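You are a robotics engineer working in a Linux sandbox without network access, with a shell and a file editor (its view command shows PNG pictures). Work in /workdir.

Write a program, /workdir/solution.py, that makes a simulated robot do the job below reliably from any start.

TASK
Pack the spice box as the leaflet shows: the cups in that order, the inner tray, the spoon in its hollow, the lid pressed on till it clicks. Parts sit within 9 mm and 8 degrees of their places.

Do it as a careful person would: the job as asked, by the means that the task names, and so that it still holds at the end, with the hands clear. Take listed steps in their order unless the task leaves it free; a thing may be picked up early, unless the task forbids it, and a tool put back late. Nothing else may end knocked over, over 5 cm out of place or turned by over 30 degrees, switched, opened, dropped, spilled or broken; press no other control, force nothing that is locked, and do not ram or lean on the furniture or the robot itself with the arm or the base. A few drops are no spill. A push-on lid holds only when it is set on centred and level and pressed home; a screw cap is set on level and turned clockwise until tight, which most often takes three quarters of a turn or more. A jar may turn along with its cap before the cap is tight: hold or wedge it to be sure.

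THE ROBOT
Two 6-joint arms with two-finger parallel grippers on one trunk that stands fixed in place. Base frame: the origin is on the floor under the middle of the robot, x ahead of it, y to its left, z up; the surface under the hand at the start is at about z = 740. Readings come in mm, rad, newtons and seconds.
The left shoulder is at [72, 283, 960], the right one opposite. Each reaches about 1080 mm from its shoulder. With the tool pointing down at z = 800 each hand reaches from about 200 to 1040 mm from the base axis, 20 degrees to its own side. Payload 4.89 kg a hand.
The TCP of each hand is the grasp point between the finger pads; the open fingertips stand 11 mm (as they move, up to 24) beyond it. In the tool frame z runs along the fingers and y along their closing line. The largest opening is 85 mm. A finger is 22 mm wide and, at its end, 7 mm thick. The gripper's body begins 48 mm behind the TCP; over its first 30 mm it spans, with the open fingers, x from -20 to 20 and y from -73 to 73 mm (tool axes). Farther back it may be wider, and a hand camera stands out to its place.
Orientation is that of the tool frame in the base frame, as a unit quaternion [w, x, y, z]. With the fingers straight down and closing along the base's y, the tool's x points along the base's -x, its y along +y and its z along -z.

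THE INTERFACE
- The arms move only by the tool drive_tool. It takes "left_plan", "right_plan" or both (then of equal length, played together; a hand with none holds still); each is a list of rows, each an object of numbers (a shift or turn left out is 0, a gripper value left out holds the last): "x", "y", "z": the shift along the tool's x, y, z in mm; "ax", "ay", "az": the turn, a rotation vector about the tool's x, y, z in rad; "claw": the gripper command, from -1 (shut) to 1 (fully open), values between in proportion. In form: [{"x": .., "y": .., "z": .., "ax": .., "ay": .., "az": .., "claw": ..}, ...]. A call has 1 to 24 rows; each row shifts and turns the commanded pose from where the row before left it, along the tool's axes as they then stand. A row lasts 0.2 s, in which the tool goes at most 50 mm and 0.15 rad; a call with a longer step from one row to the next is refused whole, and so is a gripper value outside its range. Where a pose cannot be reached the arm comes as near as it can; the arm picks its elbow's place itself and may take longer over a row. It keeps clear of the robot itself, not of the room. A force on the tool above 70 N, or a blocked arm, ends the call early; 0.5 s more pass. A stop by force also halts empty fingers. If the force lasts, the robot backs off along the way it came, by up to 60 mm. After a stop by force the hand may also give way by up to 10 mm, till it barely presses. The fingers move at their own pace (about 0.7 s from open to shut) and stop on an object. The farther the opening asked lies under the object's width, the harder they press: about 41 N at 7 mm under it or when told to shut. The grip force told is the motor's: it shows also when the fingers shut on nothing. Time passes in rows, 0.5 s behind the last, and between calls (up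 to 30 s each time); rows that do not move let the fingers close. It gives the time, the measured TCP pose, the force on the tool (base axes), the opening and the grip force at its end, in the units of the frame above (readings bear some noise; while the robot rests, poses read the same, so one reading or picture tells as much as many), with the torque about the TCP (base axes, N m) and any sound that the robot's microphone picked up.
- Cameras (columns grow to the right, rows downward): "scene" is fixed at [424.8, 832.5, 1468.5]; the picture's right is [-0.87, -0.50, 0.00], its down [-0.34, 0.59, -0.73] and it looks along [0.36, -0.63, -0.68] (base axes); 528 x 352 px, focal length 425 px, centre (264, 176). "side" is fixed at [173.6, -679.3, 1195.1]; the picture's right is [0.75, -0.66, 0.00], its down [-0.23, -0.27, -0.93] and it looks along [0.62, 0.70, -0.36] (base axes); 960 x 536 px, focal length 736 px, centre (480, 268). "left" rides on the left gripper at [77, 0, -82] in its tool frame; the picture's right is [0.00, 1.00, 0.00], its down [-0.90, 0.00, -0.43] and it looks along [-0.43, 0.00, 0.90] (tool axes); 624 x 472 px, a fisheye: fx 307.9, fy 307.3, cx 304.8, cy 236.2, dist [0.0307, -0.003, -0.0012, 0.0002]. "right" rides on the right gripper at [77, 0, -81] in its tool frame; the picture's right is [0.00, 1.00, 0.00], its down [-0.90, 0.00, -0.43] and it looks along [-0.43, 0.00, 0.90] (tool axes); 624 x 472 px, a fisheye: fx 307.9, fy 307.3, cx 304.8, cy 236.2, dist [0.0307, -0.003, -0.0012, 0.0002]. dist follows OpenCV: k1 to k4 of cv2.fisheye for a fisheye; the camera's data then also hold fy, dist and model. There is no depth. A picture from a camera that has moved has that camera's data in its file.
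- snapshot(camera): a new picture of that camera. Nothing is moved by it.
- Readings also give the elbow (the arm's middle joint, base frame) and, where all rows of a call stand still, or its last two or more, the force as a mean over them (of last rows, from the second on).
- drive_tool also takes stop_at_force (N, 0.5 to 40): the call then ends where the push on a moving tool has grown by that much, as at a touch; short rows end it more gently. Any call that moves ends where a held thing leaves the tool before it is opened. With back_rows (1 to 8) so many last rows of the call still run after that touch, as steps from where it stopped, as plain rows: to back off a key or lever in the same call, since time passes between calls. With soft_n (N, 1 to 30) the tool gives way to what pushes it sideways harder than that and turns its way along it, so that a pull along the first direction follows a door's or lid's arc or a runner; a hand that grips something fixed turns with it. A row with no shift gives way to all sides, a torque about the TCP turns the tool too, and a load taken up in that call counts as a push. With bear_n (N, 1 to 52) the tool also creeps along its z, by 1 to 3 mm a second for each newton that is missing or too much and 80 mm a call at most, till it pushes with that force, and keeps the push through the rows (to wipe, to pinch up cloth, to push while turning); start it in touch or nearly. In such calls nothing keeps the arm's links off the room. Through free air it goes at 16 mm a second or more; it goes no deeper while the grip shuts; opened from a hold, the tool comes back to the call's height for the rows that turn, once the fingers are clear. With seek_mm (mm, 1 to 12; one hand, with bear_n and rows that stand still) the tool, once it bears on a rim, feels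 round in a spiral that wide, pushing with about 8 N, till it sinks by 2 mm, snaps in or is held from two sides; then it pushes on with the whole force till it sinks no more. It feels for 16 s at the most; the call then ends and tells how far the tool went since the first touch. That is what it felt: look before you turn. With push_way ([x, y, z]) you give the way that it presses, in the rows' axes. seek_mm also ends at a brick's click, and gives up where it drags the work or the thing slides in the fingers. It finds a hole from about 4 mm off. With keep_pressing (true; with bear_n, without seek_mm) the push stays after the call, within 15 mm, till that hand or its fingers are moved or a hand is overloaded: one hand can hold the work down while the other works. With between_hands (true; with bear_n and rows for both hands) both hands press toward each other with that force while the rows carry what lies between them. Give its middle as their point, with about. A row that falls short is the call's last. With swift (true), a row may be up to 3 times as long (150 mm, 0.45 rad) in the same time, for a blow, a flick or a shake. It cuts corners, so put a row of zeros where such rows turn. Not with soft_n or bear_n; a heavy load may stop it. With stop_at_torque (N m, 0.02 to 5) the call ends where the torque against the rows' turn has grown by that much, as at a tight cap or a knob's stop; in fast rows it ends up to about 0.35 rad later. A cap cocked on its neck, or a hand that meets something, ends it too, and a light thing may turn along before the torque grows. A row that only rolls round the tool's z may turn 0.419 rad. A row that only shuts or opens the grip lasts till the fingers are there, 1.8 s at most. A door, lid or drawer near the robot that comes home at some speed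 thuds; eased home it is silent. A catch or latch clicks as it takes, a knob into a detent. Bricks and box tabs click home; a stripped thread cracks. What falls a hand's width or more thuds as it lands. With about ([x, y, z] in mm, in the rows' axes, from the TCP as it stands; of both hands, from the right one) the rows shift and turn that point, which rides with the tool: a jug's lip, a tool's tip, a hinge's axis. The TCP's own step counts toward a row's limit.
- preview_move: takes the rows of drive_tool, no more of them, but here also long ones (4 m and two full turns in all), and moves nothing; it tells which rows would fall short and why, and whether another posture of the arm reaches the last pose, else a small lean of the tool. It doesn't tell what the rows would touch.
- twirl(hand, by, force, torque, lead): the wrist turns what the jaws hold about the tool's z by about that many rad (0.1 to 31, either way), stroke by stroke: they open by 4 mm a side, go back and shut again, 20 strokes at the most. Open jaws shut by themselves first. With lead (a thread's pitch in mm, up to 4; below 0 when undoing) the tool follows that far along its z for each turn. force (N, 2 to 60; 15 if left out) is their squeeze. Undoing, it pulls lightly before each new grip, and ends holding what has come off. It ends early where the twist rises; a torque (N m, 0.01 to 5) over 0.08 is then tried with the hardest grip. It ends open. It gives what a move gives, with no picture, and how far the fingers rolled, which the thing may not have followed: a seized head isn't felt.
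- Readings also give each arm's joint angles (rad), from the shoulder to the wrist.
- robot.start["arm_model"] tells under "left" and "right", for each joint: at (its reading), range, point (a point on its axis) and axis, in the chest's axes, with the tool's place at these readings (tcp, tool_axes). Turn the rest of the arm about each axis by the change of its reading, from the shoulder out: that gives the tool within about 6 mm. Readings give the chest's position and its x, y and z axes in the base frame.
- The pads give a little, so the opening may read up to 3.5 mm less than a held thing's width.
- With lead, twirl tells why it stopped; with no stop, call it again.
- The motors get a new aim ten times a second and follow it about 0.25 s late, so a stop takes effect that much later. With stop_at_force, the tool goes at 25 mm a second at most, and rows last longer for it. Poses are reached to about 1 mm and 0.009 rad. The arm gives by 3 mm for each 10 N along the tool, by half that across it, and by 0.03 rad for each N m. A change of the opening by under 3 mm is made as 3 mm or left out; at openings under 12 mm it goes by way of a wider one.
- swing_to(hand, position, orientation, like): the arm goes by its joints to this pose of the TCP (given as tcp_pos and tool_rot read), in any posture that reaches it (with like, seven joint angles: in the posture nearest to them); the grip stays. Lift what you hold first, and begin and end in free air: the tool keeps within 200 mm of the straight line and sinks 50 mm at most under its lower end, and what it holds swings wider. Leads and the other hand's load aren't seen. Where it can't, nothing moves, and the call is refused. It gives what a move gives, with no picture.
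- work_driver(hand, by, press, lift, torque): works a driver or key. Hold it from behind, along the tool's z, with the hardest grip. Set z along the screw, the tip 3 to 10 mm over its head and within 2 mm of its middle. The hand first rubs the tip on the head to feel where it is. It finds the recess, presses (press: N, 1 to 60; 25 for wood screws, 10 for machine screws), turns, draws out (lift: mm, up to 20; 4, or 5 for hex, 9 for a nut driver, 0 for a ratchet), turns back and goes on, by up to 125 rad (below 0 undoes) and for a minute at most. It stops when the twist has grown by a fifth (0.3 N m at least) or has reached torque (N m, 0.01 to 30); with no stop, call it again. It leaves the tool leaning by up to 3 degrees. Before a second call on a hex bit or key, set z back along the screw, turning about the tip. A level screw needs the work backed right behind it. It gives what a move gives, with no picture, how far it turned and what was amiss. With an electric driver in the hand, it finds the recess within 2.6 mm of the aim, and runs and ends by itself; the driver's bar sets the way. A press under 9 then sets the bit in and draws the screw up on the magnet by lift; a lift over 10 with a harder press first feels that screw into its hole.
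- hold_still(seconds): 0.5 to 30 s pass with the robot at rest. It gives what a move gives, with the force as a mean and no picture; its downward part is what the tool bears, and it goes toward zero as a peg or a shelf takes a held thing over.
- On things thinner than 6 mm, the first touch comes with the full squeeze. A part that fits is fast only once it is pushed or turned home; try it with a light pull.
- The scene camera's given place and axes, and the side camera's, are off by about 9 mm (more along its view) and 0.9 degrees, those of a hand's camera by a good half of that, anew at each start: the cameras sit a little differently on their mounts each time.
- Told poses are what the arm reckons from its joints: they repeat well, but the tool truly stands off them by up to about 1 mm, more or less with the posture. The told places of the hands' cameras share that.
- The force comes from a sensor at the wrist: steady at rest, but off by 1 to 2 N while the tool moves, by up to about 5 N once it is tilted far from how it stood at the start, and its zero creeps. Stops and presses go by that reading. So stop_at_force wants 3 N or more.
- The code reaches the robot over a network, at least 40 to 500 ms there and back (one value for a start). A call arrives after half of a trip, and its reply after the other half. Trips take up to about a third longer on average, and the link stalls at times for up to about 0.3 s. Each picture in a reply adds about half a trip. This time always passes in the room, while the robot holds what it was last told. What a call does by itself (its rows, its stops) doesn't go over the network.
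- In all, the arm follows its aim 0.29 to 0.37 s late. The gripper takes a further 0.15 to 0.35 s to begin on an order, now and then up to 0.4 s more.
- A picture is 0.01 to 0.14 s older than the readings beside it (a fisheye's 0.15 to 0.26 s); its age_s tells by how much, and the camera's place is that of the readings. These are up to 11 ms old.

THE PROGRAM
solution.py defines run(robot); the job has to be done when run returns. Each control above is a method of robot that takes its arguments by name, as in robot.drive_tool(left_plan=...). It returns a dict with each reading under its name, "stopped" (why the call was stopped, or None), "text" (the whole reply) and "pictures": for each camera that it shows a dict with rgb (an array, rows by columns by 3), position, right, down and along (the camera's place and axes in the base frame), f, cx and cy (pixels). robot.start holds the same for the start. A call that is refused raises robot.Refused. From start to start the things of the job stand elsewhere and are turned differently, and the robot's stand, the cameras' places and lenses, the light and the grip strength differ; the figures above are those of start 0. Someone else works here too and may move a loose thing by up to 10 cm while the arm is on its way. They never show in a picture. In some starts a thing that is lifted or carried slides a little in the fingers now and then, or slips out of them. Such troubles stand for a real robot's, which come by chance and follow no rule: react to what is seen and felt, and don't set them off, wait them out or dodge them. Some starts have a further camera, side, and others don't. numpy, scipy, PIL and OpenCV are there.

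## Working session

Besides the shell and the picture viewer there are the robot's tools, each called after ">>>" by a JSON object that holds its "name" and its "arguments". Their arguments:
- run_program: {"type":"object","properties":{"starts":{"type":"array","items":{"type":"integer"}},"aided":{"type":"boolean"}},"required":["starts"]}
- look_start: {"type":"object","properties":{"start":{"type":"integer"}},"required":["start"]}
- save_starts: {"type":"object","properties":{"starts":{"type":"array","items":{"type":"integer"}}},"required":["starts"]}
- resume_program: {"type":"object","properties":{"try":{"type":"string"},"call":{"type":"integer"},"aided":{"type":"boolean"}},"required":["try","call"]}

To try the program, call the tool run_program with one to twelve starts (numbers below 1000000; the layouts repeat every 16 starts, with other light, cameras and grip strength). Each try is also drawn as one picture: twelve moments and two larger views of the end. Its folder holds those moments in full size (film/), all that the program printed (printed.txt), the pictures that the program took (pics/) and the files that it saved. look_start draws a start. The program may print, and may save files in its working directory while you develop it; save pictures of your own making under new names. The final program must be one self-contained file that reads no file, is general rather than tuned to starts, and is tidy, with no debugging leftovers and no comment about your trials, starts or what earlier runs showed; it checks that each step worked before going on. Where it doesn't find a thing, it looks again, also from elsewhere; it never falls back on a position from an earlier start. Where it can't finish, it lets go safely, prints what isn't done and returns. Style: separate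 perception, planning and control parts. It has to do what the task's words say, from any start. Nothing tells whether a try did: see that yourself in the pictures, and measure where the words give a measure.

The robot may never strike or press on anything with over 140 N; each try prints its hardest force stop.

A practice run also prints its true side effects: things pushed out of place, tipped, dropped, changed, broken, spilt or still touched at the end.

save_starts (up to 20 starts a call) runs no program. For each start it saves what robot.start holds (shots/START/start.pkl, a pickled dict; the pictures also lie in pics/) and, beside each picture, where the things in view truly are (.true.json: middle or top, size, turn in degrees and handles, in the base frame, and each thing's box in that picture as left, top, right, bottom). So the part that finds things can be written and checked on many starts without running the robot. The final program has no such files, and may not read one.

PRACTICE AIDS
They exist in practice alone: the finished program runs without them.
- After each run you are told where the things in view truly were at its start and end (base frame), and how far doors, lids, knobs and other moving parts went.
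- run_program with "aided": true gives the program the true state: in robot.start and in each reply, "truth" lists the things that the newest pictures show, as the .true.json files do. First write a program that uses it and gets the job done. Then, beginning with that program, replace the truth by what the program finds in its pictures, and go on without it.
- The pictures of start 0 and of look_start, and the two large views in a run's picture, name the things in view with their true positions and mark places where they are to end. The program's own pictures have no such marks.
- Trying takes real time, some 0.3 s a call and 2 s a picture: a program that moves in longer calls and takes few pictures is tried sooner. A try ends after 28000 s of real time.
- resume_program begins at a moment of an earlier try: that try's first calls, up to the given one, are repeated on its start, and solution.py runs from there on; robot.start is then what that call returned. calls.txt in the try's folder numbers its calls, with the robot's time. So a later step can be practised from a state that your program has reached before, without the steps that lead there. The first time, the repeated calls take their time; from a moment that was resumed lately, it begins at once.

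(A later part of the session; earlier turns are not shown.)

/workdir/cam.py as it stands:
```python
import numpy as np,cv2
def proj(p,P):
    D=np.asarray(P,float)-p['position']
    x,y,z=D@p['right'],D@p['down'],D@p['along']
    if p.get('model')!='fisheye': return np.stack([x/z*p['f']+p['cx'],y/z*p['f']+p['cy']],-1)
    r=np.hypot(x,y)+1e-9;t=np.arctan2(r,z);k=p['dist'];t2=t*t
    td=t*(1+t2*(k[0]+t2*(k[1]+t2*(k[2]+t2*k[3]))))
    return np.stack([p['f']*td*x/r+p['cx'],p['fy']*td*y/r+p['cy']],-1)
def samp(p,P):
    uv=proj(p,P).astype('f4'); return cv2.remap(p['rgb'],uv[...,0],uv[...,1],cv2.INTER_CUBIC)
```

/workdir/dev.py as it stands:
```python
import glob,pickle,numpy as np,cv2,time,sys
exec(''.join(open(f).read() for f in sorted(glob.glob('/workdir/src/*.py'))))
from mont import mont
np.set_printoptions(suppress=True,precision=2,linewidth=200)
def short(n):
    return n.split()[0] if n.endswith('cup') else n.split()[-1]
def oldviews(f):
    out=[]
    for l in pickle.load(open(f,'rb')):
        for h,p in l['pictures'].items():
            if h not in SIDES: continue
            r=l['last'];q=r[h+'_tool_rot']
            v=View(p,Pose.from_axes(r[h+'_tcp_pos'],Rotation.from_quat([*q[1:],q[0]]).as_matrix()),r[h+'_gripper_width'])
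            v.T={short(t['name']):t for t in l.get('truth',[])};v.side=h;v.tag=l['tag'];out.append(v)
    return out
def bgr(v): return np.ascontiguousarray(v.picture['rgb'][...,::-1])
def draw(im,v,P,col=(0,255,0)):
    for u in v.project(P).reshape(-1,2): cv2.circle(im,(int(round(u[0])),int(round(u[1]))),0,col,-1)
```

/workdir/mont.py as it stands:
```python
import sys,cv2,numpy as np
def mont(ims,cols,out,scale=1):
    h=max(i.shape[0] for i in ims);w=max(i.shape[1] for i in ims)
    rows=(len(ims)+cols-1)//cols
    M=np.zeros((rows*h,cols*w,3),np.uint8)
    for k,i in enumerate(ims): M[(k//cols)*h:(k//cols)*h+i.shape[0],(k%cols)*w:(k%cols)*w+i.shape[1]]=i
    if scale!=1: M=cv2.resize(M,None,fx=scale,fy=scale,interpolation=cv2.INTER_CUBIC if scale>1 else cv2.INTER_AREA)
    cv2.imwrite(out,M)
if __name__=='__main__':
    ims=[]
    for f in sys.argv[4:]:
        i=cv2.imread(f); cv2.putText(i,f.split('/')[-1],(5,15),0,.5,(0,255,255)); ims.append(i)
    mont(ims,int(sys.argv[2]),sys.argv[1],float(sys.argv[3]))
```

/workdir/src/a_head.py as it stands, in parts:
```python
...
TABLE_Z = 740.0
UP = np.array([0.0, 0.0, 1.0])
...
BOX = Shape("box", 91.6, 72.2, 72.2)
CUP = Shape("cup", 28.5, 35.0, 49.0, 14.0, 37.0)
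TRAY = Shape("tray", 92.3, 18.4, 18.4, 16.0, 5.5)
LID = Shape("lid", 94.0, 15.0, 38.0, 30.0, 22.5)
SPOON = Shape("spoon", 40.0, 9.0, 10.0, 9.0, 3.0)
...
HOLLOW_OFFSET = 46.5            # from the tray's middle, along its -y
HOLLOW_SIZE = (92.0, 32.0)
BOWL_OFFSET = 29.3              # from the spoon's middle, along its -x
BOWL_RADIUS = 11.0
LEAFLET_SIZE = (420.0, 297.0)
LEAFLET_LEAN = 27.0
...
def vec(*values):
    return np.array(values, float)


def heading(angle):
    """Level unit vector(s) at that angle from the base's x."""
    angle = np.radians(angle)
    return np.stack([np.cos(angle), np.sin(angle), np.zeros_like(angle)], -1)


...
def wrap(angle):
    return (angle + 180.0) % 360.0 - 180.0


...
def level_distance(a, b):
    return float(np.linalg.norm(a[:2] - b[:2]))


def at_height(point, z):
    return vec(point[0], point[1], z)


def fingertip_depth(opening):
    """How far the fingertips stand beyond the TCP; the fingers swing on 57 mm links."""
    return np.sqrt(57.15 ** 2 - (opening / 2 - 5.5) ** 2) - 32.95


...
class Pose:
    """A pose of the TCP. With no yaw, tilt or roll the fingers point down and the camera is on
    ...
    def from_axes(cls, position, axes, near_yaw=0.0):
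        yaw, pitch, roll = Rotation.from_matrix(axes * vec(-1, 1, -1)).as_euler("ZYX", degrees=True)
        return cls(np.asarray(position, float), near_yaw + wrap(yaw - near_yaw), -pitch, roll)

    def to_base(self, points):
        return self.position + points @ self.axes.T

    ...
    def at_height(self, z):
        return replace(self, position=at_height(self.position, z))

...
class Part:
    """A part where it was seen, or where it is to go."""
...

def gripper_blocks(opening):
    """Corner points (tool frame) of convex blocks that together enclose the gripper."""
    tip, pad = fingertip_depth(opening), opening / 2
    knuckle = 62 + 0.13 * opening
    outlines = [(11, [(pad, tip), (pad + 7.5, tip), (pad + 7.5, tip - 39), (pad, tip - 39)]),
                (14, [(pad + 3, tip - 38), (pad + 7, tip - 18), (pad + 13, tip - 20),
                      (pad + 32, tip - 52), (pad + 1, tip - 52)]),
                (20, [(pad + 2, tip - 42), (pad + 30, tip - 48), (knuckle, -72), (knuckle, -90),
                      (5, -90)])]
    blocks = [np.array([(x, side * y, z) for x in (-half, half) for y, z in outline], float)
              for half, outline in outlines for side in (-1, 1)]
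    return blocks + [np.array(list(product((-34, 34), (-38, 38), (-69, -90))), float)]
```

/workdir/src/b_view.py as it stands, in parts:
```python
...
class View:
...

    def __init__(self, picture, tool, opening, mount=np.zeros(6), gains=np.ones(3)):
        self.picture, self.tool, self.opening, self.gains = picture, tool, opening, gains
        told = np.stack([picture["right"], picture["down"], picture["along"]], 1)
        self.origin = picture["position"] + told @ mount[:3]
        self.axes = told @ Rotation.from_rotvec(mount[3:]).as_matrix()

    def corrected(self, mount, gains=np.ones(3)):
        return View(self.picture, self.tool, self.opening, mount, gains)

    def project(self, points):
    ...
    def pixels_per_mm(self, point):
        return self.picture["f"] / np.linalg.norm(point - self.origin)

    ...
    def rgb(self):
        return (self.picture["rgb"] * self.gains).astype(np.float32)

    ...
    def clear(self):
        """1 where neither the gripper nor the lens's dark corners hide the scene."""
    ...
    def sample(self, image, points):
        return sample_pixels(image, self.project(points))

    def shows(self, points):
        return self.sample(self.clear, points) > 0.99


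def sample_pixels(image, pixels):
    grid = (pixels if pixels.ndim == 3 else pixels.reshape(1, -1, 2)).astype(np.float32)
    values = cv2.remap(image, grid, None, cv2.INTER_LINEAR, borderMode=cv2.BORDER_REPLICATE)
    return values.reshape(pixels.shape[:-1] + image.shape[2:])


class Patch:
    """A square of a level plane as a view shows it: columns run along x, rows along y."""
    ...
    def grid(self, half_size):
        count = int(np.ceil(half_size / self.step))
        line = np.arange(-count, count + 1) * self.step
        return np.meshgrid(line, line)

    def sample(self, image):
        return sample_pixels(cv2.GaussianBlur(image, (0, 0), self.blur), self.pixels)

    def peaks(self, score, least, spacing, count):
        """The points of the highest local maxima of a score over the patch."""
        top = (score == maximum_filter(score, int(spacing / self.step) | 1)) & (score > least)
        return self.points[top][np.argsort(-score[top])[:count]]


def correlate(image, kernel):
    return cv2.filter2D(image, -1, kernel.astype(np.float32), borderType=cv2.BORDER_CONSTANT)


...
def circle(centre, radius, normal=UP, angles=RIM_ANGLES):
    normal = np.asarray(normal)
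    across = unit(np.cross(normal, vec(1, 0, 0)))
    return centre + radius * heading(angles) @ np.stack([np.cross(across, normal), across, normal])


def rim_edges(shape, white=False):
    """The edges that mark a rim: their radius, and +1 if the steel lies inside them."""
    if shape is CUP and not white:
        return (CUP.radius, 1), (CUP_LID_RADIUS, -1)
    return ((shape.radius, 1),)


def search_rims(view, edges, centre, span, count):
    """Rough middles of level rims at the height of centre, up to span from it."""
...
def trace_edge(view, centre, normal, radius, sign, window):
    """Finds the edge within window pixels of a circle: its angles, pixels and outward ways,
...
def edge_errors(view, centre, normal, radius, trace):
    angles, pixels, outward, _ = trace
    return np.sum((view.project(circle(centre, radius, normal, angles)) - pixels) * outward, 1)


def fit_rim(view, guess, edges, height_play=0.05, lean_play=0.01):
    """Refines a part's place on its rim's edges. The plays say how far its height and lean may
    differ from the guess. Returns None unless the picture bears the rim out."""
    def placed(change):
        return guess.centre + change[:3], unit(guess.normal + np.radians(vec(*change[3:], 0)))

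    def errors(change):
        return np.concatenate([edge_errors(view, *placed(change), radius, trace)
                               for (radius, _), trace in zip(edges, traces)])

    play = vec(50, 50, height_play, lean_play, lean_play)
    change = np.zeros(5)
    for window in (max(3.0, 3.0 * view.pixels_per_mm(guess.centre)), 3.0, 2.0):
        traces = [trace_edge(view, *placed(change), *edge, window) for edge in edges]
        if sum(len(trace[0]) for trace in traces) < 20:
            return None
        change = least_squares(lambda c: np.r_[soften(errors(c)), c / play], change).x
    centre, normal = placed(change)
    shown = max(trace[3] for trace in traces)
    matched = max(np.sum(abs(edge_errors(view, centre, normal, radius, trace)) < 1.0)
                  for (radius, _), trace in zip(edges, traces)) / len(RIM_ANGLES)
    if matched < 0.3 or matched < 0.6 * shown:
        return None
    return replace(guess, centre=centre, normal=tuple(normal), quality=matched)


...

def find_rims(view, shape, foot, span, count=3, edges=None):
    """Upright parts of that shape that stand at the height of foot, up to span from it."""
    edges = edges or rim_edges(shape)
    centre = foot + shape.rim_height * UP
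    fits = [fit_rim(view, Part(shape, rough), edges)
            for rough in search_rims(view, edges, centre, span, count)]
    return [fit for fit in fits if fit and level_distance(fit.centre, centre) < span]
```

View /workdir/v/a.png

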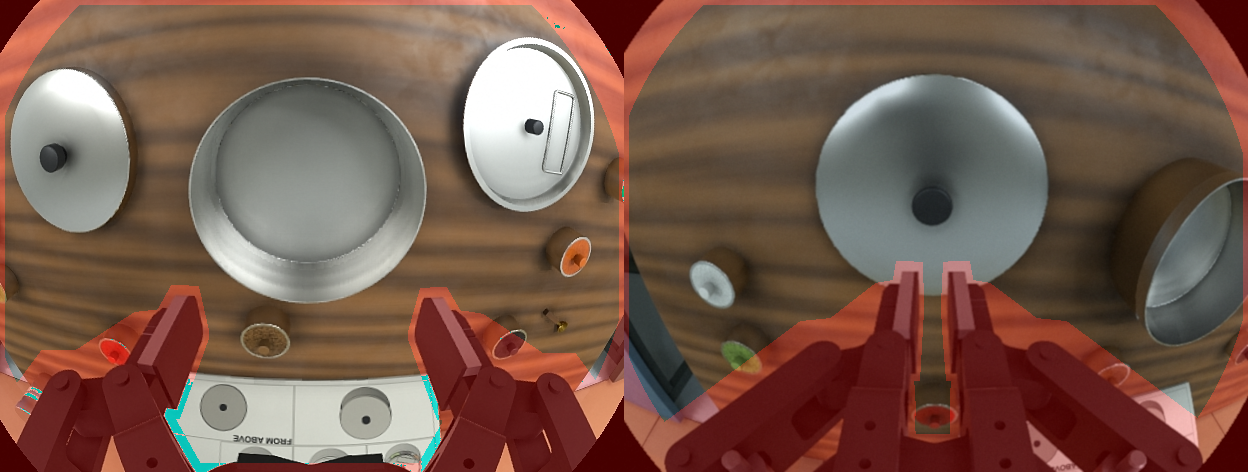

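```bash
cd /workdir; sed -i 's/for window in (max(3.0, 3.0 \* view.pixels_per_mm(guess.centre)), 3.0, 2.0):/first = max(3.0, 0.05 * guess.shape.radius * view.pixels_per_mm(guess.centre))\n    for window in (first, 3.0, 2.0):/; s/product((-34, 34), (-38, 38), (-69, -90))/product((-37, 37), (-38, 38), (-68, -90))/' src/*.py
cat > t1.py <<'E'
from dev import *
C=[]
for f in sorted(glob.glob('runs/004*/log.pkl')):
    V=oldviews(f); T={};[T.update(v.T) for v in V]
    seen={n:0 for n in T}; fp=[];t0=time.time()
    W={}
    for i,v in enumerate(V):
        if i%5==4: continue
        c=at_height(v.origin+vec(120,0,0),740)
        for p in search_rims(v,rim_edges(BOX),c+72*UP,330,3):
            p=fit_rim(v,Part(BOX,p),rim_edges(BOX),3)
            if p:
                d=level_distance(vec(*T['box']['centre']),p.centre); fp.append((i,round(d),round(p.centre[2]),round(float(p.quality),2)))
                if d<20:
                    px=np.concatenate([v.sample(v.rgb,circle(p.centre,r)) for r in (20,40,60,80)]); px=px[px.max(1)<240]
                    W.setdefault(v.side,[]).append(np.median(px/px.mean(1)[:,None],0))
    print(f[9:-8],fp,{k:np.array(w).T[[0,2]].round(2).astype(float).round(2).tolist() for k,w in W.items()})
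    for i,v in enumerate(V):
        if i%5==4 or v.side not in W: continue
        v=v.corrected(np.zeros(6),1/np.mean(W[v.side],0))
        c=at_height(v.origin+vec(120,0,0),740)
        for p in find_rims(v,CUP,c,330,10,rim_edges(CUP,True)):
            n=min(T,key=lambda n:level_distance(vec(*T[n]['centre']),p.centre)); d=level_distance(vec(*T[n]['centre']),p.centre)
            if d>18: continue
            P=np.concatenate([circle(p.centre,r) for r in (12,16,20)]); px=v.sample(v.rgb,P)[v.shows(P)]
            rgb=v.rgb[::4,::4][v.clear[::4,::4]>0]; wood=np.median(rgb[rgb[:,2]<.7*rgb[:,0]],0)
            C.append((n,np.median(px,0),wood,np.percentile(px,20,axis=0)))
for n in sorted({c[0] for c in C}):
    A=np.array([np.r_[c[1],c[1][0]/c[2][0],c[1][1]/c[1][0],c[1][2]/c[1][0],(c[1][1]-c[1][2])/(c[1][0]-c[1][2]+1e-3),c[2]] for c in C if c[0]==n])
    print(n,len(A)); print(np.percentile(A,[0,50,100],axis=0))
E
python3 t1.py
```

```text
start1 [(0, 7, 821, 1.0), (2, 7, 816, 0.37), (3, 7, 820, 1.0), (7, 6, 817, 0.36), (8, 9, 826, 1.0)] {'left': [[1.03, 1.02, 1.02], [0.95, 0.97, 0.96]], 'right': [[nan, 1.05], [nan, 0.94]]}
start10 [(0, 2, 812, 0.72), (2, 4, 811, 0.7), (3, 4, 809, 1.0), (5, 6, 802, 0.98), (7, 2, 805, 0.69), (8, 4, 804, 1.0)] {'left': [[1.05, 1.02, 1.03], [0.95, 0.97, 0.97]], 'right': [[1.05, 1.04, 1.03], [0.94, 0.95, 0.96]]}
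start12 [(2, 4, 815, 0.39), (3, 4, 815, 1.0), (5, 7, 820, 1.0), (8, 8, 816, 1.0)] {'left': [[nan, 1.01], [nan, 0.96]], 'right': [[1.03, 1.02], [0.95, 0.96]]}
start13 [(0, 3, 815, 1.0), (1, 4, 815, 0.35), (2, 3, 814, 0.42), (3, 3, 812, 1.0), (7, 4, 810, 0.41), (8, 6, 812, 0.81)] {'left': [[0.99, nan, 0.99, 0.98], [0.98, nan, 0.99, 0.99]], 'right': [[nan, 1.01], [nan, 0.98]]}
start2 [(0, 1, 807, 1.0), (1, 2, 811, 0.32), (2, 1, 811, 0.39), (3, 1, 810, 1.0), (7, 6, 815, 0.48), (8, 9, 816, 1.0)] {'left': [[1.04, nan, 1.04, 1.03], [0.95, nan, 0.96, 0.96]], 'right': [[nan, 1.02], [nan, 0.97]]}
start3 [(2, 7, 817, 0.63), (3, 8, 818, 1.0), (5, 7, 816, 0.86), (7, 8, 814, 0.57), (8, 7, 816, 1.0)] {'left': [[1.03, 1.02], [0.98, 0.99]], 'right': [[1.0, 1.0, 1.0], [1.0, 1.0, 1.0]]}
start4 [(2, 8, 811, 0.33), (3, 8, 810, 1.0), (5, 6, 810, 0.88), (7, 4, 810, 0.32), (8, 2, 807, 1.0)] {'left': [[nan, 1.08], [nan, 0.91]], 'right': [[1.05, 1.02, 1.04], [0.93, 0.97, 0.94]]}
start5 [(0, 4, 813, 0.85), (2, 1, 811, 0.38), (3, 2, 810, 1.0), (7, 4, 812, 0.46), (8, 4, 811, 1.0)] {'left': [[0.97, 0.96, 0.96], [1.02, 1.03, 1.02]], 'right': [[nan, 0.99], [nan, 1.0]]}
start6 [(0, 3, 818, 0.99), (2, 2, 816, 0.38), (3, 4, 819, 1.0), (7, 2, 807, 0.46), (8, 1, 803, 1.0)] {'left': [[1.03, 1.02, 1.02], [0.95, 0.98, 0.96]], 'right': [[nan, 1.05], [nan, 0.94]]}
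start7 [(0, 2, 821, 0.88), (3, 3, 817, 1.0), (7, 13, 810, 0.32), (8, 8, 806, 1.0)] {'left': [[1.01, 1.01], [0.97, 0.98]], 'right': [[nan, 0.98], [nan, 1.0]]}
start8 [(0, 2, 814, 1.0), (1, 1, 815, 0.42), (2, 4, 810, 0.56), (3, 3, 808, 1.0), (7, 4, 812, 0.68), (8, 4, 811, 0.99)] {'left': [[0.97, nan, 0.97, 0.96], [0.98, nan, 0.99, 0.99]], 'right': [[1.02, 1.02], [0.96, 0.96]]}
start9 [(2, 2, 805, 0.93), (3, 2, 806, 0.91), (5, 7, 818, 0.82), (6, 3, 813, 0.31), (7, 3, 817, 0.72), (8, 4, 816, 0.99)] {'left': [[1.0, 0.99], [0.99, 0.99]], 'right': [[1.03, nan, 1.01, 1.01], [0.96, nan, 0.98, 0.98]]}
black 27
[[ 29.84  25.98  24.82   0.33   0.83   0.76  -5.5   88.13  64.26  46.89]
 [ 40.25  36.    35.63   0.39   0.87   0.88  -0.07 103.95  76.52  54.08]
 [ 52.68  48.04  49.8    0.47   0.93   0.99   0.42 115.83  86.06  62.7 ]]
brown 19
[[ 69.19  51.23  31.78   0.77   0.71   0.42   0.46  80.86  59.13  42.99]
 [ 82.97  60.91  40.15   0.86   0.73   0.49   0.48  95.02  70.66  51.09]
 [ 99.11  71.78  46.94   0.97   0.75   0.54   0.51 117.4   86.05  62.03]]
green 19
[[ 81.93  97.3   51.23   0.87   1.15   0.56   1.35  80.86  59.13  42.99]
 [ 93.57 110.57  57.27   0.99   1.18   0.59   1.46  93.88  70.66  51.09]
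 [122.05 141.49  70.03   1.14   1.19   0.63   1.51 117.4   87.03  62.38]]
orange 13
[[133.93  63.2   19.82   1.3    0.46   0.13   0.33  80.86  59.13  42.99]
 [157.29  75.17  34.43   1.55   0.48   0.21   0.34 104.65  76.67  55.12]
 [194.56  93.5   40.73   1.81   0.5    0.24   0.39 114.84  85.07  62.4 ]]
red 23
[[105.46  28.81  19.9    1.1    0.26   0.15   0.04  80.86  59.13  42.99]
 [126.5   36.3   29.35   1.28   0.3    0.25   0.07 100.29  74.18  52.8 ]
 [146.52  42.55  37.11   1.44   0.33   0.29   0.13 117.4   87.03  62.4 ]]
white 9
[[154.5  156.05 155.48   1.61   1.     1.    -0.58  92.84  69.15  50.05]
 [189.52 190.95 190.84   1.83   1.01   1.01   0.34 103.95  78.17  55.98]
 [215.54 216.76 216.81   1.91   1.02   1.02   0.58 117.4   87.03  62.38]]
yellow 15
[[137.26 100.75   7.98   1.47   0.73   0.05   0.69  88.13  64.26  46.89]
 [175.78 130.76  19.64   1.79   0.75   0.11   0.72 100.29  74.74  52.95]
 [212.28 160.52  27.31   2.02   0.76   0.16   0.74 114.84  85.07  62.7 ]]/workdir/t1.py:16: RuntimeWarning: invalid value encountered in divide
  W.setdefault(v.side,[]).append(np.median(px/px.mean(1)[:,None],0))
```

```bash
cd /workdir; cat > t1.py <<'E'
from dev import *
import cam
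L=pickle.load(open('runs/002_start0/log.pkl','rb'))
ims=[]
for l,h in ((L[-1],'right'),(L[10],'left')):
    p=l['pictures']['side'];r=l['last'];q=r[h+'_tool_rot']
    T=Pose.from_axes(r[h+'_tcp_pos'],Rotation.from_quat([*q[1:],q[0]]).as_matrix())
    if h=='right':
        y,z=np.meshgrid(np.arange(-80,80,.25),np.arange(-140,40,.25)); P=np.stack([0*y+12,y,z],-1)
    else:
        y,z=np.meshgrid(np.arange(-160,160,.5),np.arange(-320,40,.5)); P=np.stack([y,0*y,z],-1)
    im=cam.samp(p,T.to_base(P))[...,::-1]; im=(255*(im/255.)**.5).astype('u1'); im[::80,::4]=(0,255,0); im[::4,::80]=(0,255,0); ims.append(im)
v=oldviews('runs/002_start0/log.pkl')[-1].corrected(np.array([.16,1.88,-3.12,-3.38e-3,-8.36e-3,.68e-3]))
y,z=np.meshgrid(np.arange(-80,80,.25),np.arange(-140,40,.25)); P=np.stack([0*y+12,y,z],-1)
im=v.sample(v.rgb,v.tool.to_base(P))[...,::-1]; im=(255*(im/255.)**.5).astype('u1'); im[::40,::4]=(0,255,0); im[::4,::40]=(0,255,0); ims.append(im)
mont(ims,3,'v/a.png',.8)
E
python3 t1.py
```

```text
(no output)
```

View /workdir/v/a.png

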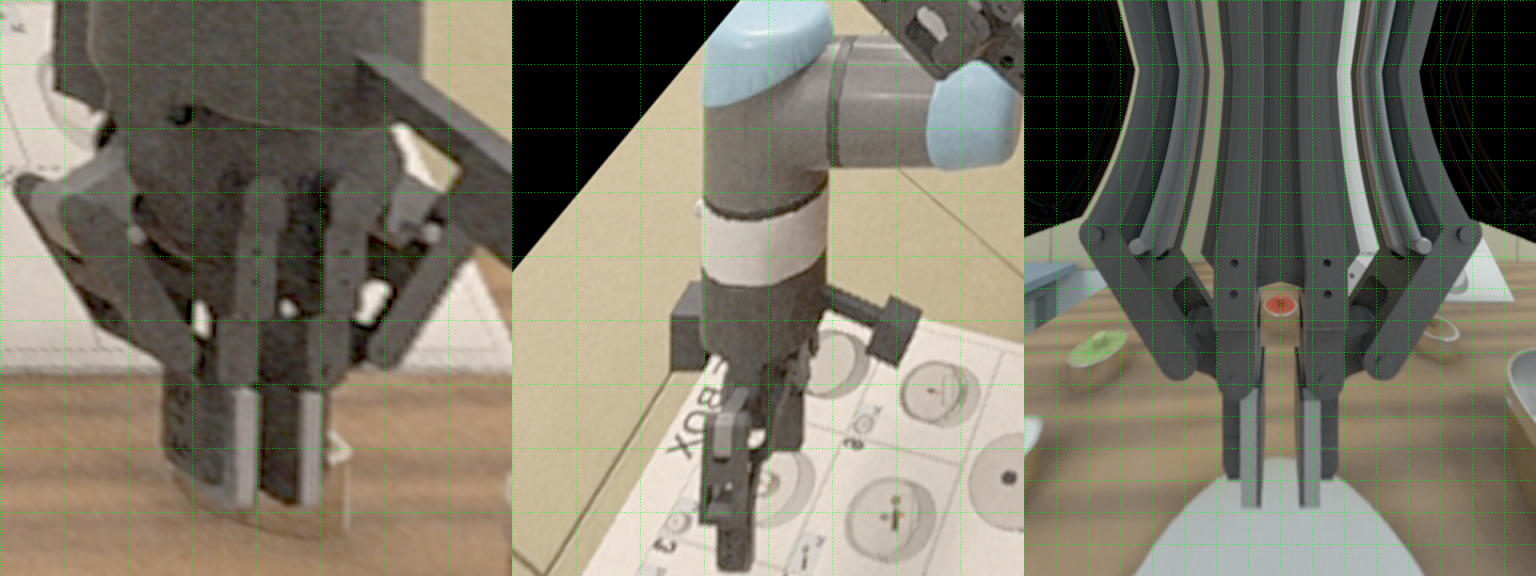

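```bash
cd /workdir; python3 - <<'E'
s=open('src/a_head.py').read()
i=s.index('def gripper_blocks')
s=s[:i]+'''def gripper_blocks(opening):
    """Corner points (tool frame) of convex blocks that together enclose the gripper."""
    tip, pad = fingertip_depth(opening), opening / 2
    knuckle = 62 + 0.13 * opening
    outlines = [(11, product((pad, pad + 7.5), (tip, tip - 39))),
                (11, product((pad + 3, pad + 13), (tip - 8, tip - 52))),
                (20, [(pad, tip - 40), (pad + 14, tip - 40), (20, -85), (6, -85)]),
                (14, [(pad + 10, tip - 41), (pad + 31, tip - 41), (knuckle, -60), (knuckle, -80),
                      (20, -90)])]
    outlines = [(half, list(outline)) for half, outline in outlines]
    blocks = [vec(*[(x, side * y, z) for x in (-half, half) for y, z in outline])
              for half, outline in outlines for side in (-1, 1)]
    return blocks + [vec(*product((-37, 37), (-38, 38), (-68, -90)))]


'''
open('src/a_head.py','w').write(s)
s=open('src/b_view.py').read()
s=s.replace(", mount=np.zeros(6), gains=np.ones(3)):",", mount=np.zeros(6)):").replace("self.picture, self.tool, self.opening, self.gains = picture, tool, opening, gains","self.picture, self.tool, self.opening = picture, tool, opening")
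s=s.replace("def corrected(self, mount, gains=np.ones(3)):","def corrected(self, mount):").replace("self.opening, mount, gains)","self.opening, mount)").replace('(self.picture["rgb"] * self.gains).astype','self.picture["rgb"].astype')
s=s[:s.index('def find_rims')]
open('src/b_view.py','w').write(s)
E
cat > src/c_find.py <<'E'
def find_rims(view, shape, foot, span, height_play=0.05):
    """Level rims of that shape, of parts that stand at the height of foot up to span from it."""
    edges, centre = rim_edges(shape), foot + shape.rim_height * UP
    fits = [fit_rim(view, Part(shape, rough), edges, height_play)
            for rough in search_rims(view, edges, centre, span, 3)]
    return [fit for fit in fits if fit and level_distance(fit.centre, centre) < span]


def best_of(parts):
    return max(filter(None, parts), key=lambda part: part.quality, default=None)


def calibrate_mount(views, box):
    """Finds how the camera sits on the hand, from views of the box's rim with the hand turned.

    Returns the mount and the box, or None if the views don't agree."""
    sightings = [(view, best_of(find_rims(view, BOX, box.foot, 40, 3.0))) for view in views]
    traces = [(view, trace_edge(view, seen.centre, UP, BOX.radius, 1, 3.0))
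              for view, seen in sightings if seen]
    if len(traces) < len(views) - 1:
        return None

    def errors(x):
        return [edge_errors(view.corrected(x[:6]), box.centre + x[6:], UP, BOX.radius, trace)
                for view, trace in traces]

    play = vec(15, 15, 15, 0.03, 0.03, 0.03, 100, 100, 0.5)
    x = least_squares(lambda x: np.r_[np.concatenate(errors(x)), x / play], np.zeros(9),
                      loss="soft_l1", f_scale=0.4, x_scale=play).x
    if max(np.median(abs(error)) for error in errors(x)) > 1.0:
        return None
    return x[:6], Part(BOX, at_height(box.centre + x[6:], box.centre[2]))


# ---- Cups ----------------------------------------------------------------------------

SPICE_COLOURS = {"white": (195, 195, 192), "yellow": (195, 143, 18), "red": (145, 40, 30),
                 "green": (106, 122, 57), "black": (42, 37, 36), "orange": (172, 80, 31),
                 "brown": (95, 68, 42)}
CUPS = tuple(SPICE_COLOURS)
SHAPES = {**dict.fromkeys(CUPS, CUP), "box": BOX, "tray": TRAY, "spoon": SPOON, "lid": LID}


def colour_costs(rgb):
    """How badly a colour fits each spice, allowing for exposure and for some glare."""
    exposure = np.exp(np.linspace(-0.9, 0.9, 37))[:, None, None, None]
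    glare = np.linspace(0, 120, 31)[None, :, None, None]
    expected = np.minimum(exposure * vec(*SPICE_COLOURS.values()) + glare, 255)
    misfit = np.sum(((expected - rgb) / (3 + 0.04 * rgb.max())) ** 2, -1, keepdims=True)
    return (misfit + (np.log(exposure) / 0.3) ** 2 + glare / 15).min((0, 1, 3))


def disc_colour(view, points):
    """The colour at those points, taken from the ones with the least glare."""
    pixels = view.sample(view.rgb, points)[view.shows(points)]
    if len(pixels) < len(points) / 4:
        return None
    return np.median(pixels[pixels[:, 2] <= np.percentile(pixels[:, 2], 60)], 0)


def cup_name(view, centre):
    colour = disc_colour(view, np.concatenate([circle(centre, r) for r in (4, 10, 14, 18, 21)]))
    if colour is None:
        return None
    costs = colour_costs(colour)
    return CUPS[costs.argmin()] if costs.min() < 12 else None


def find_cups(view, foot, span):
    """The upright cups that stand at the height of foot up to span from it, by name."""
    cups = {}
    for rough in search_rims(view, rim_edges(CUP), foot + CUP.rim_height * UP, span, 12):
        name = cup_name(view, rough)
        cup = name and fit_rim(view, Part(CUP, rough), rim_edges(CUP, name == "white"))
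        if cup and cup.quality > 0.55 and level_distance(cup.centre, foot) < span:
            cups[name] = best_of([cups.get(name), cup])
    return cups


# ---- Tray, lid and spoon -------------------------------------------------------------

def knob_darkness(view, part, radius):
    """The share of a circle round the part's knob top that is much darker than the part."""
    top = part.foot + (part.shape.top_height - 2) * UP
    plate = np.median(view.sample(view.rgb, circle(part.centre, 45))[:, 1])
    return np.mean(view.sample(view.rgb, circle(top, radius))[:, 1] < 0.62 * plate)


def with_hollow_yaw(view, tray):
    """The tray with its yaw, as the wire frame of the spoon's hollow shows it."""
    grey = cv2.GaussianBlur(view.rgb.mean(2), (0, 0), 0.7)
    lines = abs(grey - cv2.GaussianBlur(grey, (0, 0), 1.5 * view.pixels_per_mm(tray.centre)))
    lines = cv2.GaussianBlur(np.minimum(lines, 8.0), (0, 0), view.pixels_per_mm(tray.centre))
    length, width = HOLLOW_SIZE
    frame = [(x, y) for x in np.linspace(-0.47, 0.47, 40) * length for y in (-width / 2, width / 2)]
    frame += [(x, y) for x in (-length / 2, length / 2) for y in np.linspace(-0.4, 0.4, 12) * width]
    x, y = (vec(*frame) - (0, HOLLOW_OFFSET)).T
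    yaws = np.arange(-180, 180, 0.5)
    offsets = x[:, None] * heading(yaws)[:, None] + y[:, None] * heading(yaws + 90)[:, None]
    offsets[..., 2] = -offsets @ tray.normal
    points = tray.foot + 4.0 * UP + offsets
    shown = view.shows(points)
    scores = (view.sample(lines, points) * shown).sum(1) / np.maximum(shown.sum(1), 0.6 * len(x))
    best = scores.argmax()
    rivals = scores[abs(wrap(yaws - yaws[best])) > 12]
    return replace(tray, yaw=yaws[best]) if scores[best] > 1.25 * rivals.max() else None


def find_tray(view, foot, span):
    return best_of(with_hollow_yaw(view, tray) for tray in find_rims(view, TRAY, foot, span)
                   if knob_darkness(view, tray, 6) > 0.25 and knob_darkness(view, tray, 12) < 0.6)


def find_lid(view, foot, span):
    return best_of(lid for lid in find_rims(view, LID, foot, span)
                   if knob_darkness(view, lid, 12) >= 0.6)


def find_spoon(view, foot, span):
    """Finds the spoon by its brass bowl, and its yaw by the brass neck that leaves the bowl."""
    patch = Patch(view, foot + (SPOON.rim_height - 1) * UP, span + 50, 1.0)
    brass = np.clip(patch.sample(view.brass), -0.02, 0.12) * patch.clear
    distance = np.hypot(*patch.grid(2 * BOWL_RADIUS))
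    bowl, around = distance < BOWL_RADIUS, abs(distance - BOWL_RADIUS - 4) < 3
    score = correlate(brass, bowl / bowl.sum()) - 1.5 * correlate(abs(brass), around / around.sum())
    spoons = [spoon_at(view, point) for point in patch.peaks(score, 0.025, 20, 3)]
    return best_of(s for s in spoons if s and level_distance(s.centre, foot) < span)


def spoon_at(view, bowl):
    yaws = np.arange(-180.0, 180.0)

    def brass_on(first, last, aside):
        points = (bowl + np.arange(first, last)[:, None] * heading(yaws)[:, None]
                  + aside * heading(yaws + 90)[:, None])
        return np.minimum(view.sample(view.brass, points), 0.15).mean(1)

    neck = (brass_on(13, 24, -1) + brass_on(13, 24, 1) - brass_on(13, 24, -6) - brass_on(13, 24, 6)) / 2
    handle = sum(brass_on(29, 66, 3 * side) - brass_on(29, 66, side) for side in (-3, 3)) / 2
    best = gaussian_filter1d(neck + handle, 1.5, mode="wrap").argmax()
    if neck[best] < 0.03 or not view.shows(circle(bowl, BOWL_RADIUS)).all():
        return None
    return Part(SPOON, bowl + UP + BOWL_OFFSET * heading(yaws[best]), yaws[best],
                quality=neck[best] + handle[best])


def find_part(view, name, foot, span):
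    """The named part, if it stands upright at the height of foot up to span from it."""
    if name in CUPS:
        return find_cups(view, foot, span).get(name)
    if name == "box":
        return best_of(find_rims(view, BOX, foot, span))
    return {"tray": find_tray, "spoon": find_spoon, "lid": find_lid}[name](view, foot, span)


def measure_part(view, name, expected):
    """The place, height and lean of a part that is about where it is expected."""
    shape = expected.shape
    if shape is SPOON:
        return find_spoon(view, expected.foot, 20)
    edges = rim_edges(shape, name == "white")
    guesses = [expected] + [replace(expected, centre=rough) for drop in (0, 4)
                            for rough in search_rims(view, edges, expected.centre - drop * UP, 15, 1)]
    part = best_of(fit_rim(view, guess, edges, 3.0, 3.0) for guess in guesses
                   if level_distance(guess.centre, expected.centre) < 20)
    return with_hollow_yaw(view, part) if part and shape is TRAY else part


# ---- Leaflet -------------------------------------------------------------------------

@dataclass(frozen=True, eq=False)
class Leaflet:
    """The sheet on its easel: the middle of its lower edge, and the way it leans back."""
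    foot: np.ndarray
    yaw: float

    @property
    def axes(self):
        """Rows: to the right on the sheet, up the sheet, out of the sheet."""
        back, lean = heading(self.yaw), np.radians(LEAFLET_LEAN)
        return np.stack([heading(self.yaw - 90), np.sin(lean) * back + np.cos(lean) * UP,
                         np.sin(lean) * UP - np.cos(lean) * back])

    def to_base(self, spots):
        return self.foot + np.asarray(spots) @ self.axes[:2]


def sheet_outline(margin):
    right, top = LEAFLET_SIZE[0] / 2 + margin, LEAFLET_SIZE[1] + margin
    shares = np.linspace(0.05, 0.95, 14)
    return vec(*[((2 * s - 1) * right, v) for s in shares for v in (-margin, top)],
               *[(u, s * top) for s in shares for u in (-right, right)])


def find_leaflet(view, near, span):
    """Finds the sheet by its outline, white within and not without, up to span from a point."""
    whiteness = np.clip(view.steel / 45.0, 0, 1)

    def contrast(feet, yaw, margin):
        inside, outside = (view.project(Leaflet(feet[:, None], yaw).to_base(sheet_outline(m)))
                           for m in (-margin, margin))
        shown = sample_pixels(view.clear, inside) * sample_pixels(view.clear, outside)
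        return np.mean(shown * (sample_pixels(whiteness, inside) - sample_pixels(whiteness, outside)), 1)

    foot, yaw = at_height(near, TABLE_Z), 0.0
    for reach, step, turn in ((span, 14, 20), (15, 3, 4), (4, 0.8, 1)):
        line = np.arange(-reach, reach + 0.1, step)
        feet = foot + vec(*product(line, line, [0]))
        yaws = yaw + np.linspace(-turn, turn, 11)
        scores = np.array([contrast(feet, trial, 1.5 + 0.7 * step) for trial in yaws])
        row, column = np.unravel_index(scores.argmax(), scores.shape)
        foot, yaw = feet[column], yaws[row]
    return Leaflet(foot, yaw) if scores.max() > 0.25 else None


E
cat > t1.py <<'E'
from dev import *
ims=[]
X={'left':np.array([-2.61,-1.78,3.26,-.34e-3,-3.43e-3,-8.26e-3])}
v=[v for v in oldviews('runs/002_start0/log.pkl') if v.tag=='leaf'][0].corrected(X['left'])
t=time.time();l=find_leaflet(v,vec(1050,0,0),350);print(l,time.time()-t)
u,w=np.meshgrid(np.arange(-220,220,.3125),np.arange(310,-10,-.3125))
im=v.sample(v.rgb,l.to_base(np.stack([u,w],-1)))[...,::-1].astype('u1'); im[32::64,::4]=(0,255,0); im[::4,::64]=(0,255,0)
cv2.imwrite('v/a.png',im)
for f in sorted(glob.glob('runs/004*/log.pkl')):
    V=oldviews(f); T={};[T.update(v.T) for v in V]
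    o=[]
    for i in (4,9):
        l=find_leaflet(V[i],vec(1050,0,0),350); o.append(l and (l.foot[:2]+96*heading(l.yaw)[:2]-T['leaflet']['centre'][:2],round(float(l.yaw-90-T['leaflet']['yaw']),1)))
    seen={};fp=[]
    for i,v in enumerate(V):
        if i%5==4: continue
        c=at_height(v.origin+vec(120,0,0),740)
        F=find_cups(v,c,330); F['spoon']=find_spoon(v,c,330)
        for n,p in F.items():
            if not p: continue
            d=level_distance(vec(*T[n]['centre']),p.centre)
            if d>22: fp.append((i,n,p.centre[:2],round(float(p.quality),2)))
            elif n=='spoon': seen.setdefault('sp',[]).append((int(wrap(p.yaw-T[n]['yaw'])),round(float(p.quality),2)))
            else: seen[n]=seen.get(n,0)+1
    print(f[9:-8],o,[seen.get(n,0) for n in CUPS],seen.get('sp'),fp)
E
python3 t1.py
```

```text
Leaflet(foot=array([1055.4,   97.8,  740. ]), yaw=np.float64(0.20000000000000018)) 0.30853748321533203
start1 [(array([-8.91, -1.31]), -0.2), (array([  8.16, -10.52]), -1.4)] [2, 4, 3, 3, 3, 4, 4] [(1, 0.11), (1, 0.15)] []
start10 [(array([ 1.  , -4.14]), -0.2), (array([ 0.99, -5.81]), -0.6)] [0, 2, 3, 3, 4, 3, 4] [(2, 0.06), (1, 0.1), (-1, 0.1)] []
start12 [(array([ 9.8 , -3.87]), -0.4), (array([-8.4 , -0.27]), -0.4)] [1, 4, 3, 3, 3, 4, 4] [(1, 0.14), (-3, 0.12), (-2, 0.14), (-1, 0.12)] []
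start13 [(array([ 5.39, -2.59]), 0.6), (array([-5.  , -4.33]), 0.4)] [2, 4, 3, 2, 3, 3, 4] [(0, 0.12)] []
start2 [(array([4.  , 1.86]), -0.2), (array([-3.21, -8.41]), -0.6)] [4, 2, 4, 3, 3, 4, 2] [(2, 0.09), (4, 0.13), (1, 0.13)] []
start3 [(array([16.19,  2.12]), -1.0), (array([-8.4,  0. ]), 0.0)] [2, 3, 6, 4, 3, 5, 4] [(0, 0.12), (-1, 0.13), (0, 0.1)] []
start4 [(array([-3.89,  0.9 ]), 2.8), (array([ 5.33, -1.31]), -0.8)] [1, 1, 5, 3, 4, 3, 3] [(-3, 0.12), (-3, 0.15), (-4, 0.13), (-6, 0.08)] []
start5 [(array([-0.11,  2.5 ]), 0.4), (array([-0.26, -2.17]), -0.6)] [3, 4, 3, 3, 4, 4, 2] [(-1, 0.1), (-2, 0.15)] []
start6 [(array([-3.4 ,  1.87]), 1.4), (array([ 2.19, -1.81]), 0.4)] [2, 4, 4, 2, 3, 4, 4] [(2, 0.13), (3, 0.12), (5, 0.07)] []
start7 [(array([-4.62, -2.99]), 1.2), (array([-1.61, -9.61]), -0.6)] [6, 1, 4, 4, 3, 3, 4] [(1, 0.11), (0, 0.15)] []
start8 [(array([ 0.59, -4.86]), -0.2), (array([ 6.8 , -4.73]), -0.6)] [2, 1, 5, 6, 3, 3, 3] [(2, 0.1)] []
start9 [(array([ 5.  , -2.54]), -0.2), (array([ 3.79, -1.01]), -0.6)] [4, 4, 3, 4, 3, 3, 3] [(-1, 0.12), (-4, 0.1)] []
```

View /workdir/v/a.png

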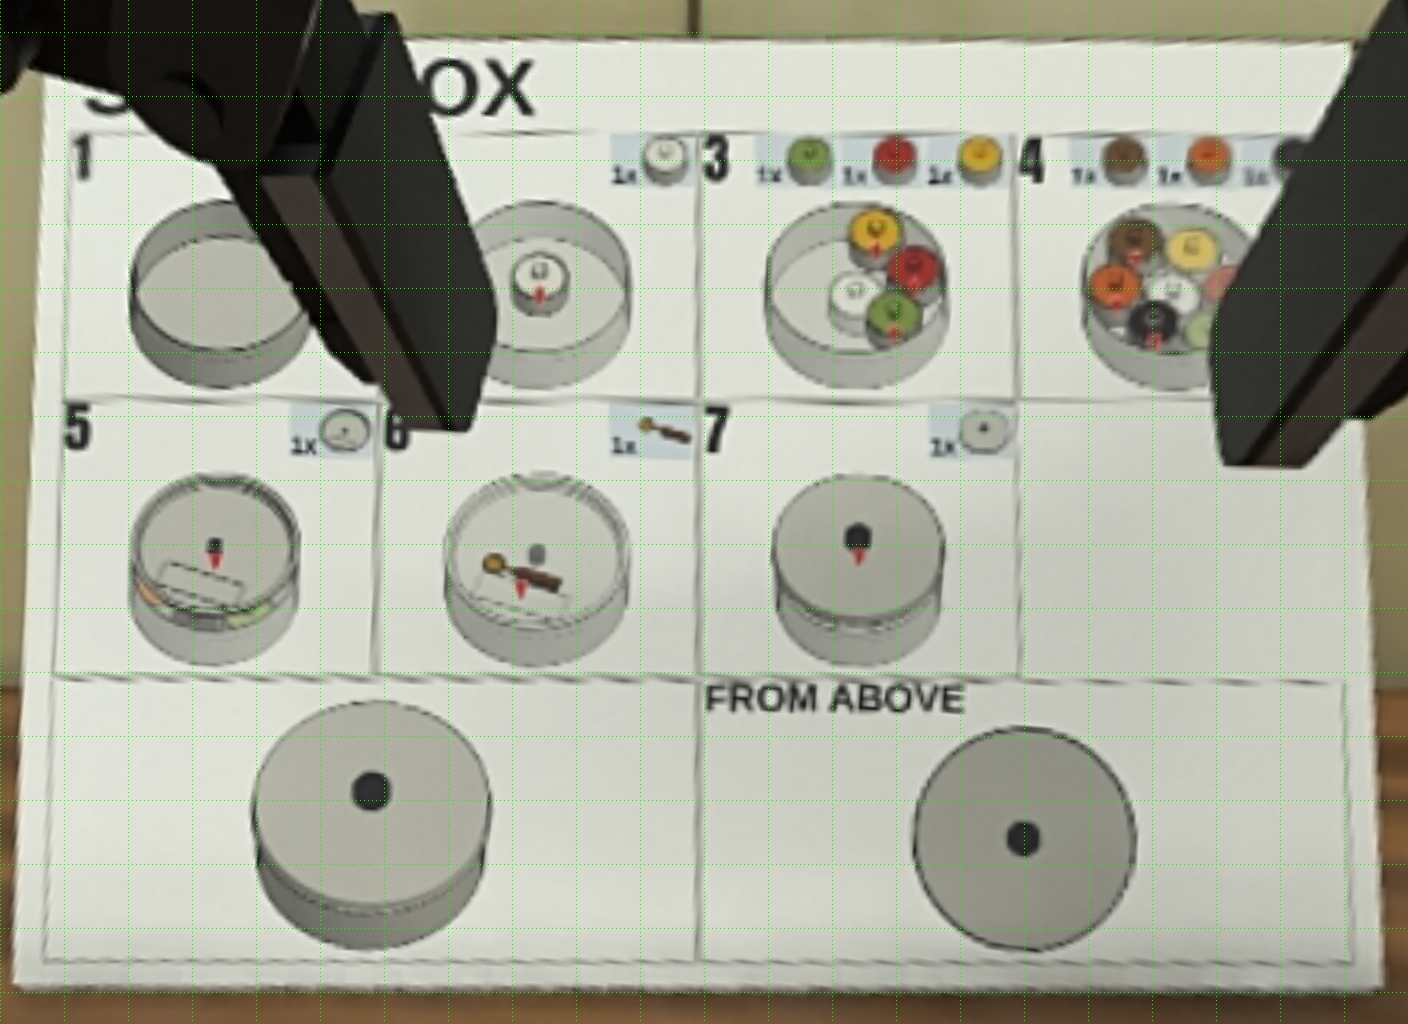

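```bash
cd /workdir; cat > t2.py <<'E'
from dev import *
from scipy.optimize import minimize
X={'left':np.array([-2.61,-1.78,3.26,-.34e-3,-3.43e-3,-8.26e-3]),'right':np.array([.16,1.88,-3.12,-3.38e-3,-8.36e-3,.68e-3])}
V=[v.corrected(X[v.side]) for v in oldviews('runs/002_start0/log.pkl') if v.tag=='leaf']+[v.corrected(X[v.side]) for v in oldviews('runs/003_start0/log.pkl')[6:14:7]]
def pts(x,S):
    b=heading(x[3]);l=np.radians(x[4]); return x[:3]+S@np.stack([heading(x[3]-90),(np.sin(l)*b+np.cos(l)*UP)*x[5]/297])
def f(x,m):
    s=0
    for v in V:
        w=np.clip(v.steel/45,0,1);a,b=pts(x,sheet_outline(-m)),pts(x,sheet_outline(m))
        s+=np.mean(v.shows(a)*v.shows(b)*(v.sample(w,a)-v.sample(w,b)-.7))
    return -s
x=vec(1055,100,742,0,29,297)
for k in range(3):
    x=minimize(lambda x:sum(f(x,m) for m in (.5,1,2,3,5,8)),x,method='Nelder-Mead',options=dict(initial_simplex=np.vstack([x,x+np.diag([3,3,3,1,1,3])]),maxfev=400)).x;print(x)
u,w=np.meshgrid(np.arange(-100,220,.25),np.arange(300,180,-.25));ims=[]
for v in V[:3]:
    im=v.sample(v.rgb,pts(x,np.stack([u,w],-1)))[...,::-1].astype('u1'); im[::80,::4]=(0,255,0); im[::4,::80]=(0,255,0);ims.append(im)
mont(ims[1:],1,'v/a.png')
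ims=[]
for i,v in enumerate(oldviews('runs/004_start10/log.pkl')):
    c=vec(1040,-297,775)
    if i in(5,6,7,8):
        r=search_rims(v,rim_edges(CUP),c,30,2); print(i,v.shows(circle(c,28)).mean(),r,[(cup_name(v,p),disc_colour(v,circle(p,14)),fit_rim(v,Part(CUP,p),rim_edges(CUP,True))) for p in r])
E
python3 t2.py
```

```text
[1050.67   99.65  743.81    0.31   29.19  299.97]
[1050.23   99.36  744.01    0.42   29.57  301.53]
[1050.24   99.36  744.02    0.42   29.57  301.5 ]
5 1.0 [[1026.25 -304.5   775.  ]
 [ 986.25 -277.    775.  ]] [('white', array([185.09, 181.16, 170.38], dtype=float32), None), ('brown', array([73.95, 50.36, 29.38], dtype=float32), None)]
6 1.0 [[1032.5  -305.75  775.  ]
 [1035.   -234.5   775.  ]] [('white', array([161.41, 156.44, 147.66], dtype=float32), None), ('white', array([157.81, 150.91, 139.7 ], dtype=float32), None)]
7 1.0 [[1036.25 -300.75  775.  ]] [('white', array([173.52, 168.56, 160.28], dtype=float32), None)]
8 0.65 [[1030. -302.  775.]] [('white', array([190.47, 185.57, 174.98], dtype=float32), Part(shape=Shape(name='cup', radius=28.5, rim_height=35.0, top_height=49.0, grip_width=14.0, grip_height=37.0), centre=array([1029.56, -302.42,  775.  ]), yaw=0.0, normal=(np.float64(1.4460693394957392e-06), np.float64(-1.0197416401673341e-06), np.float64(0.9999999999974345)), quality=np.float64(0.5)))]
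```

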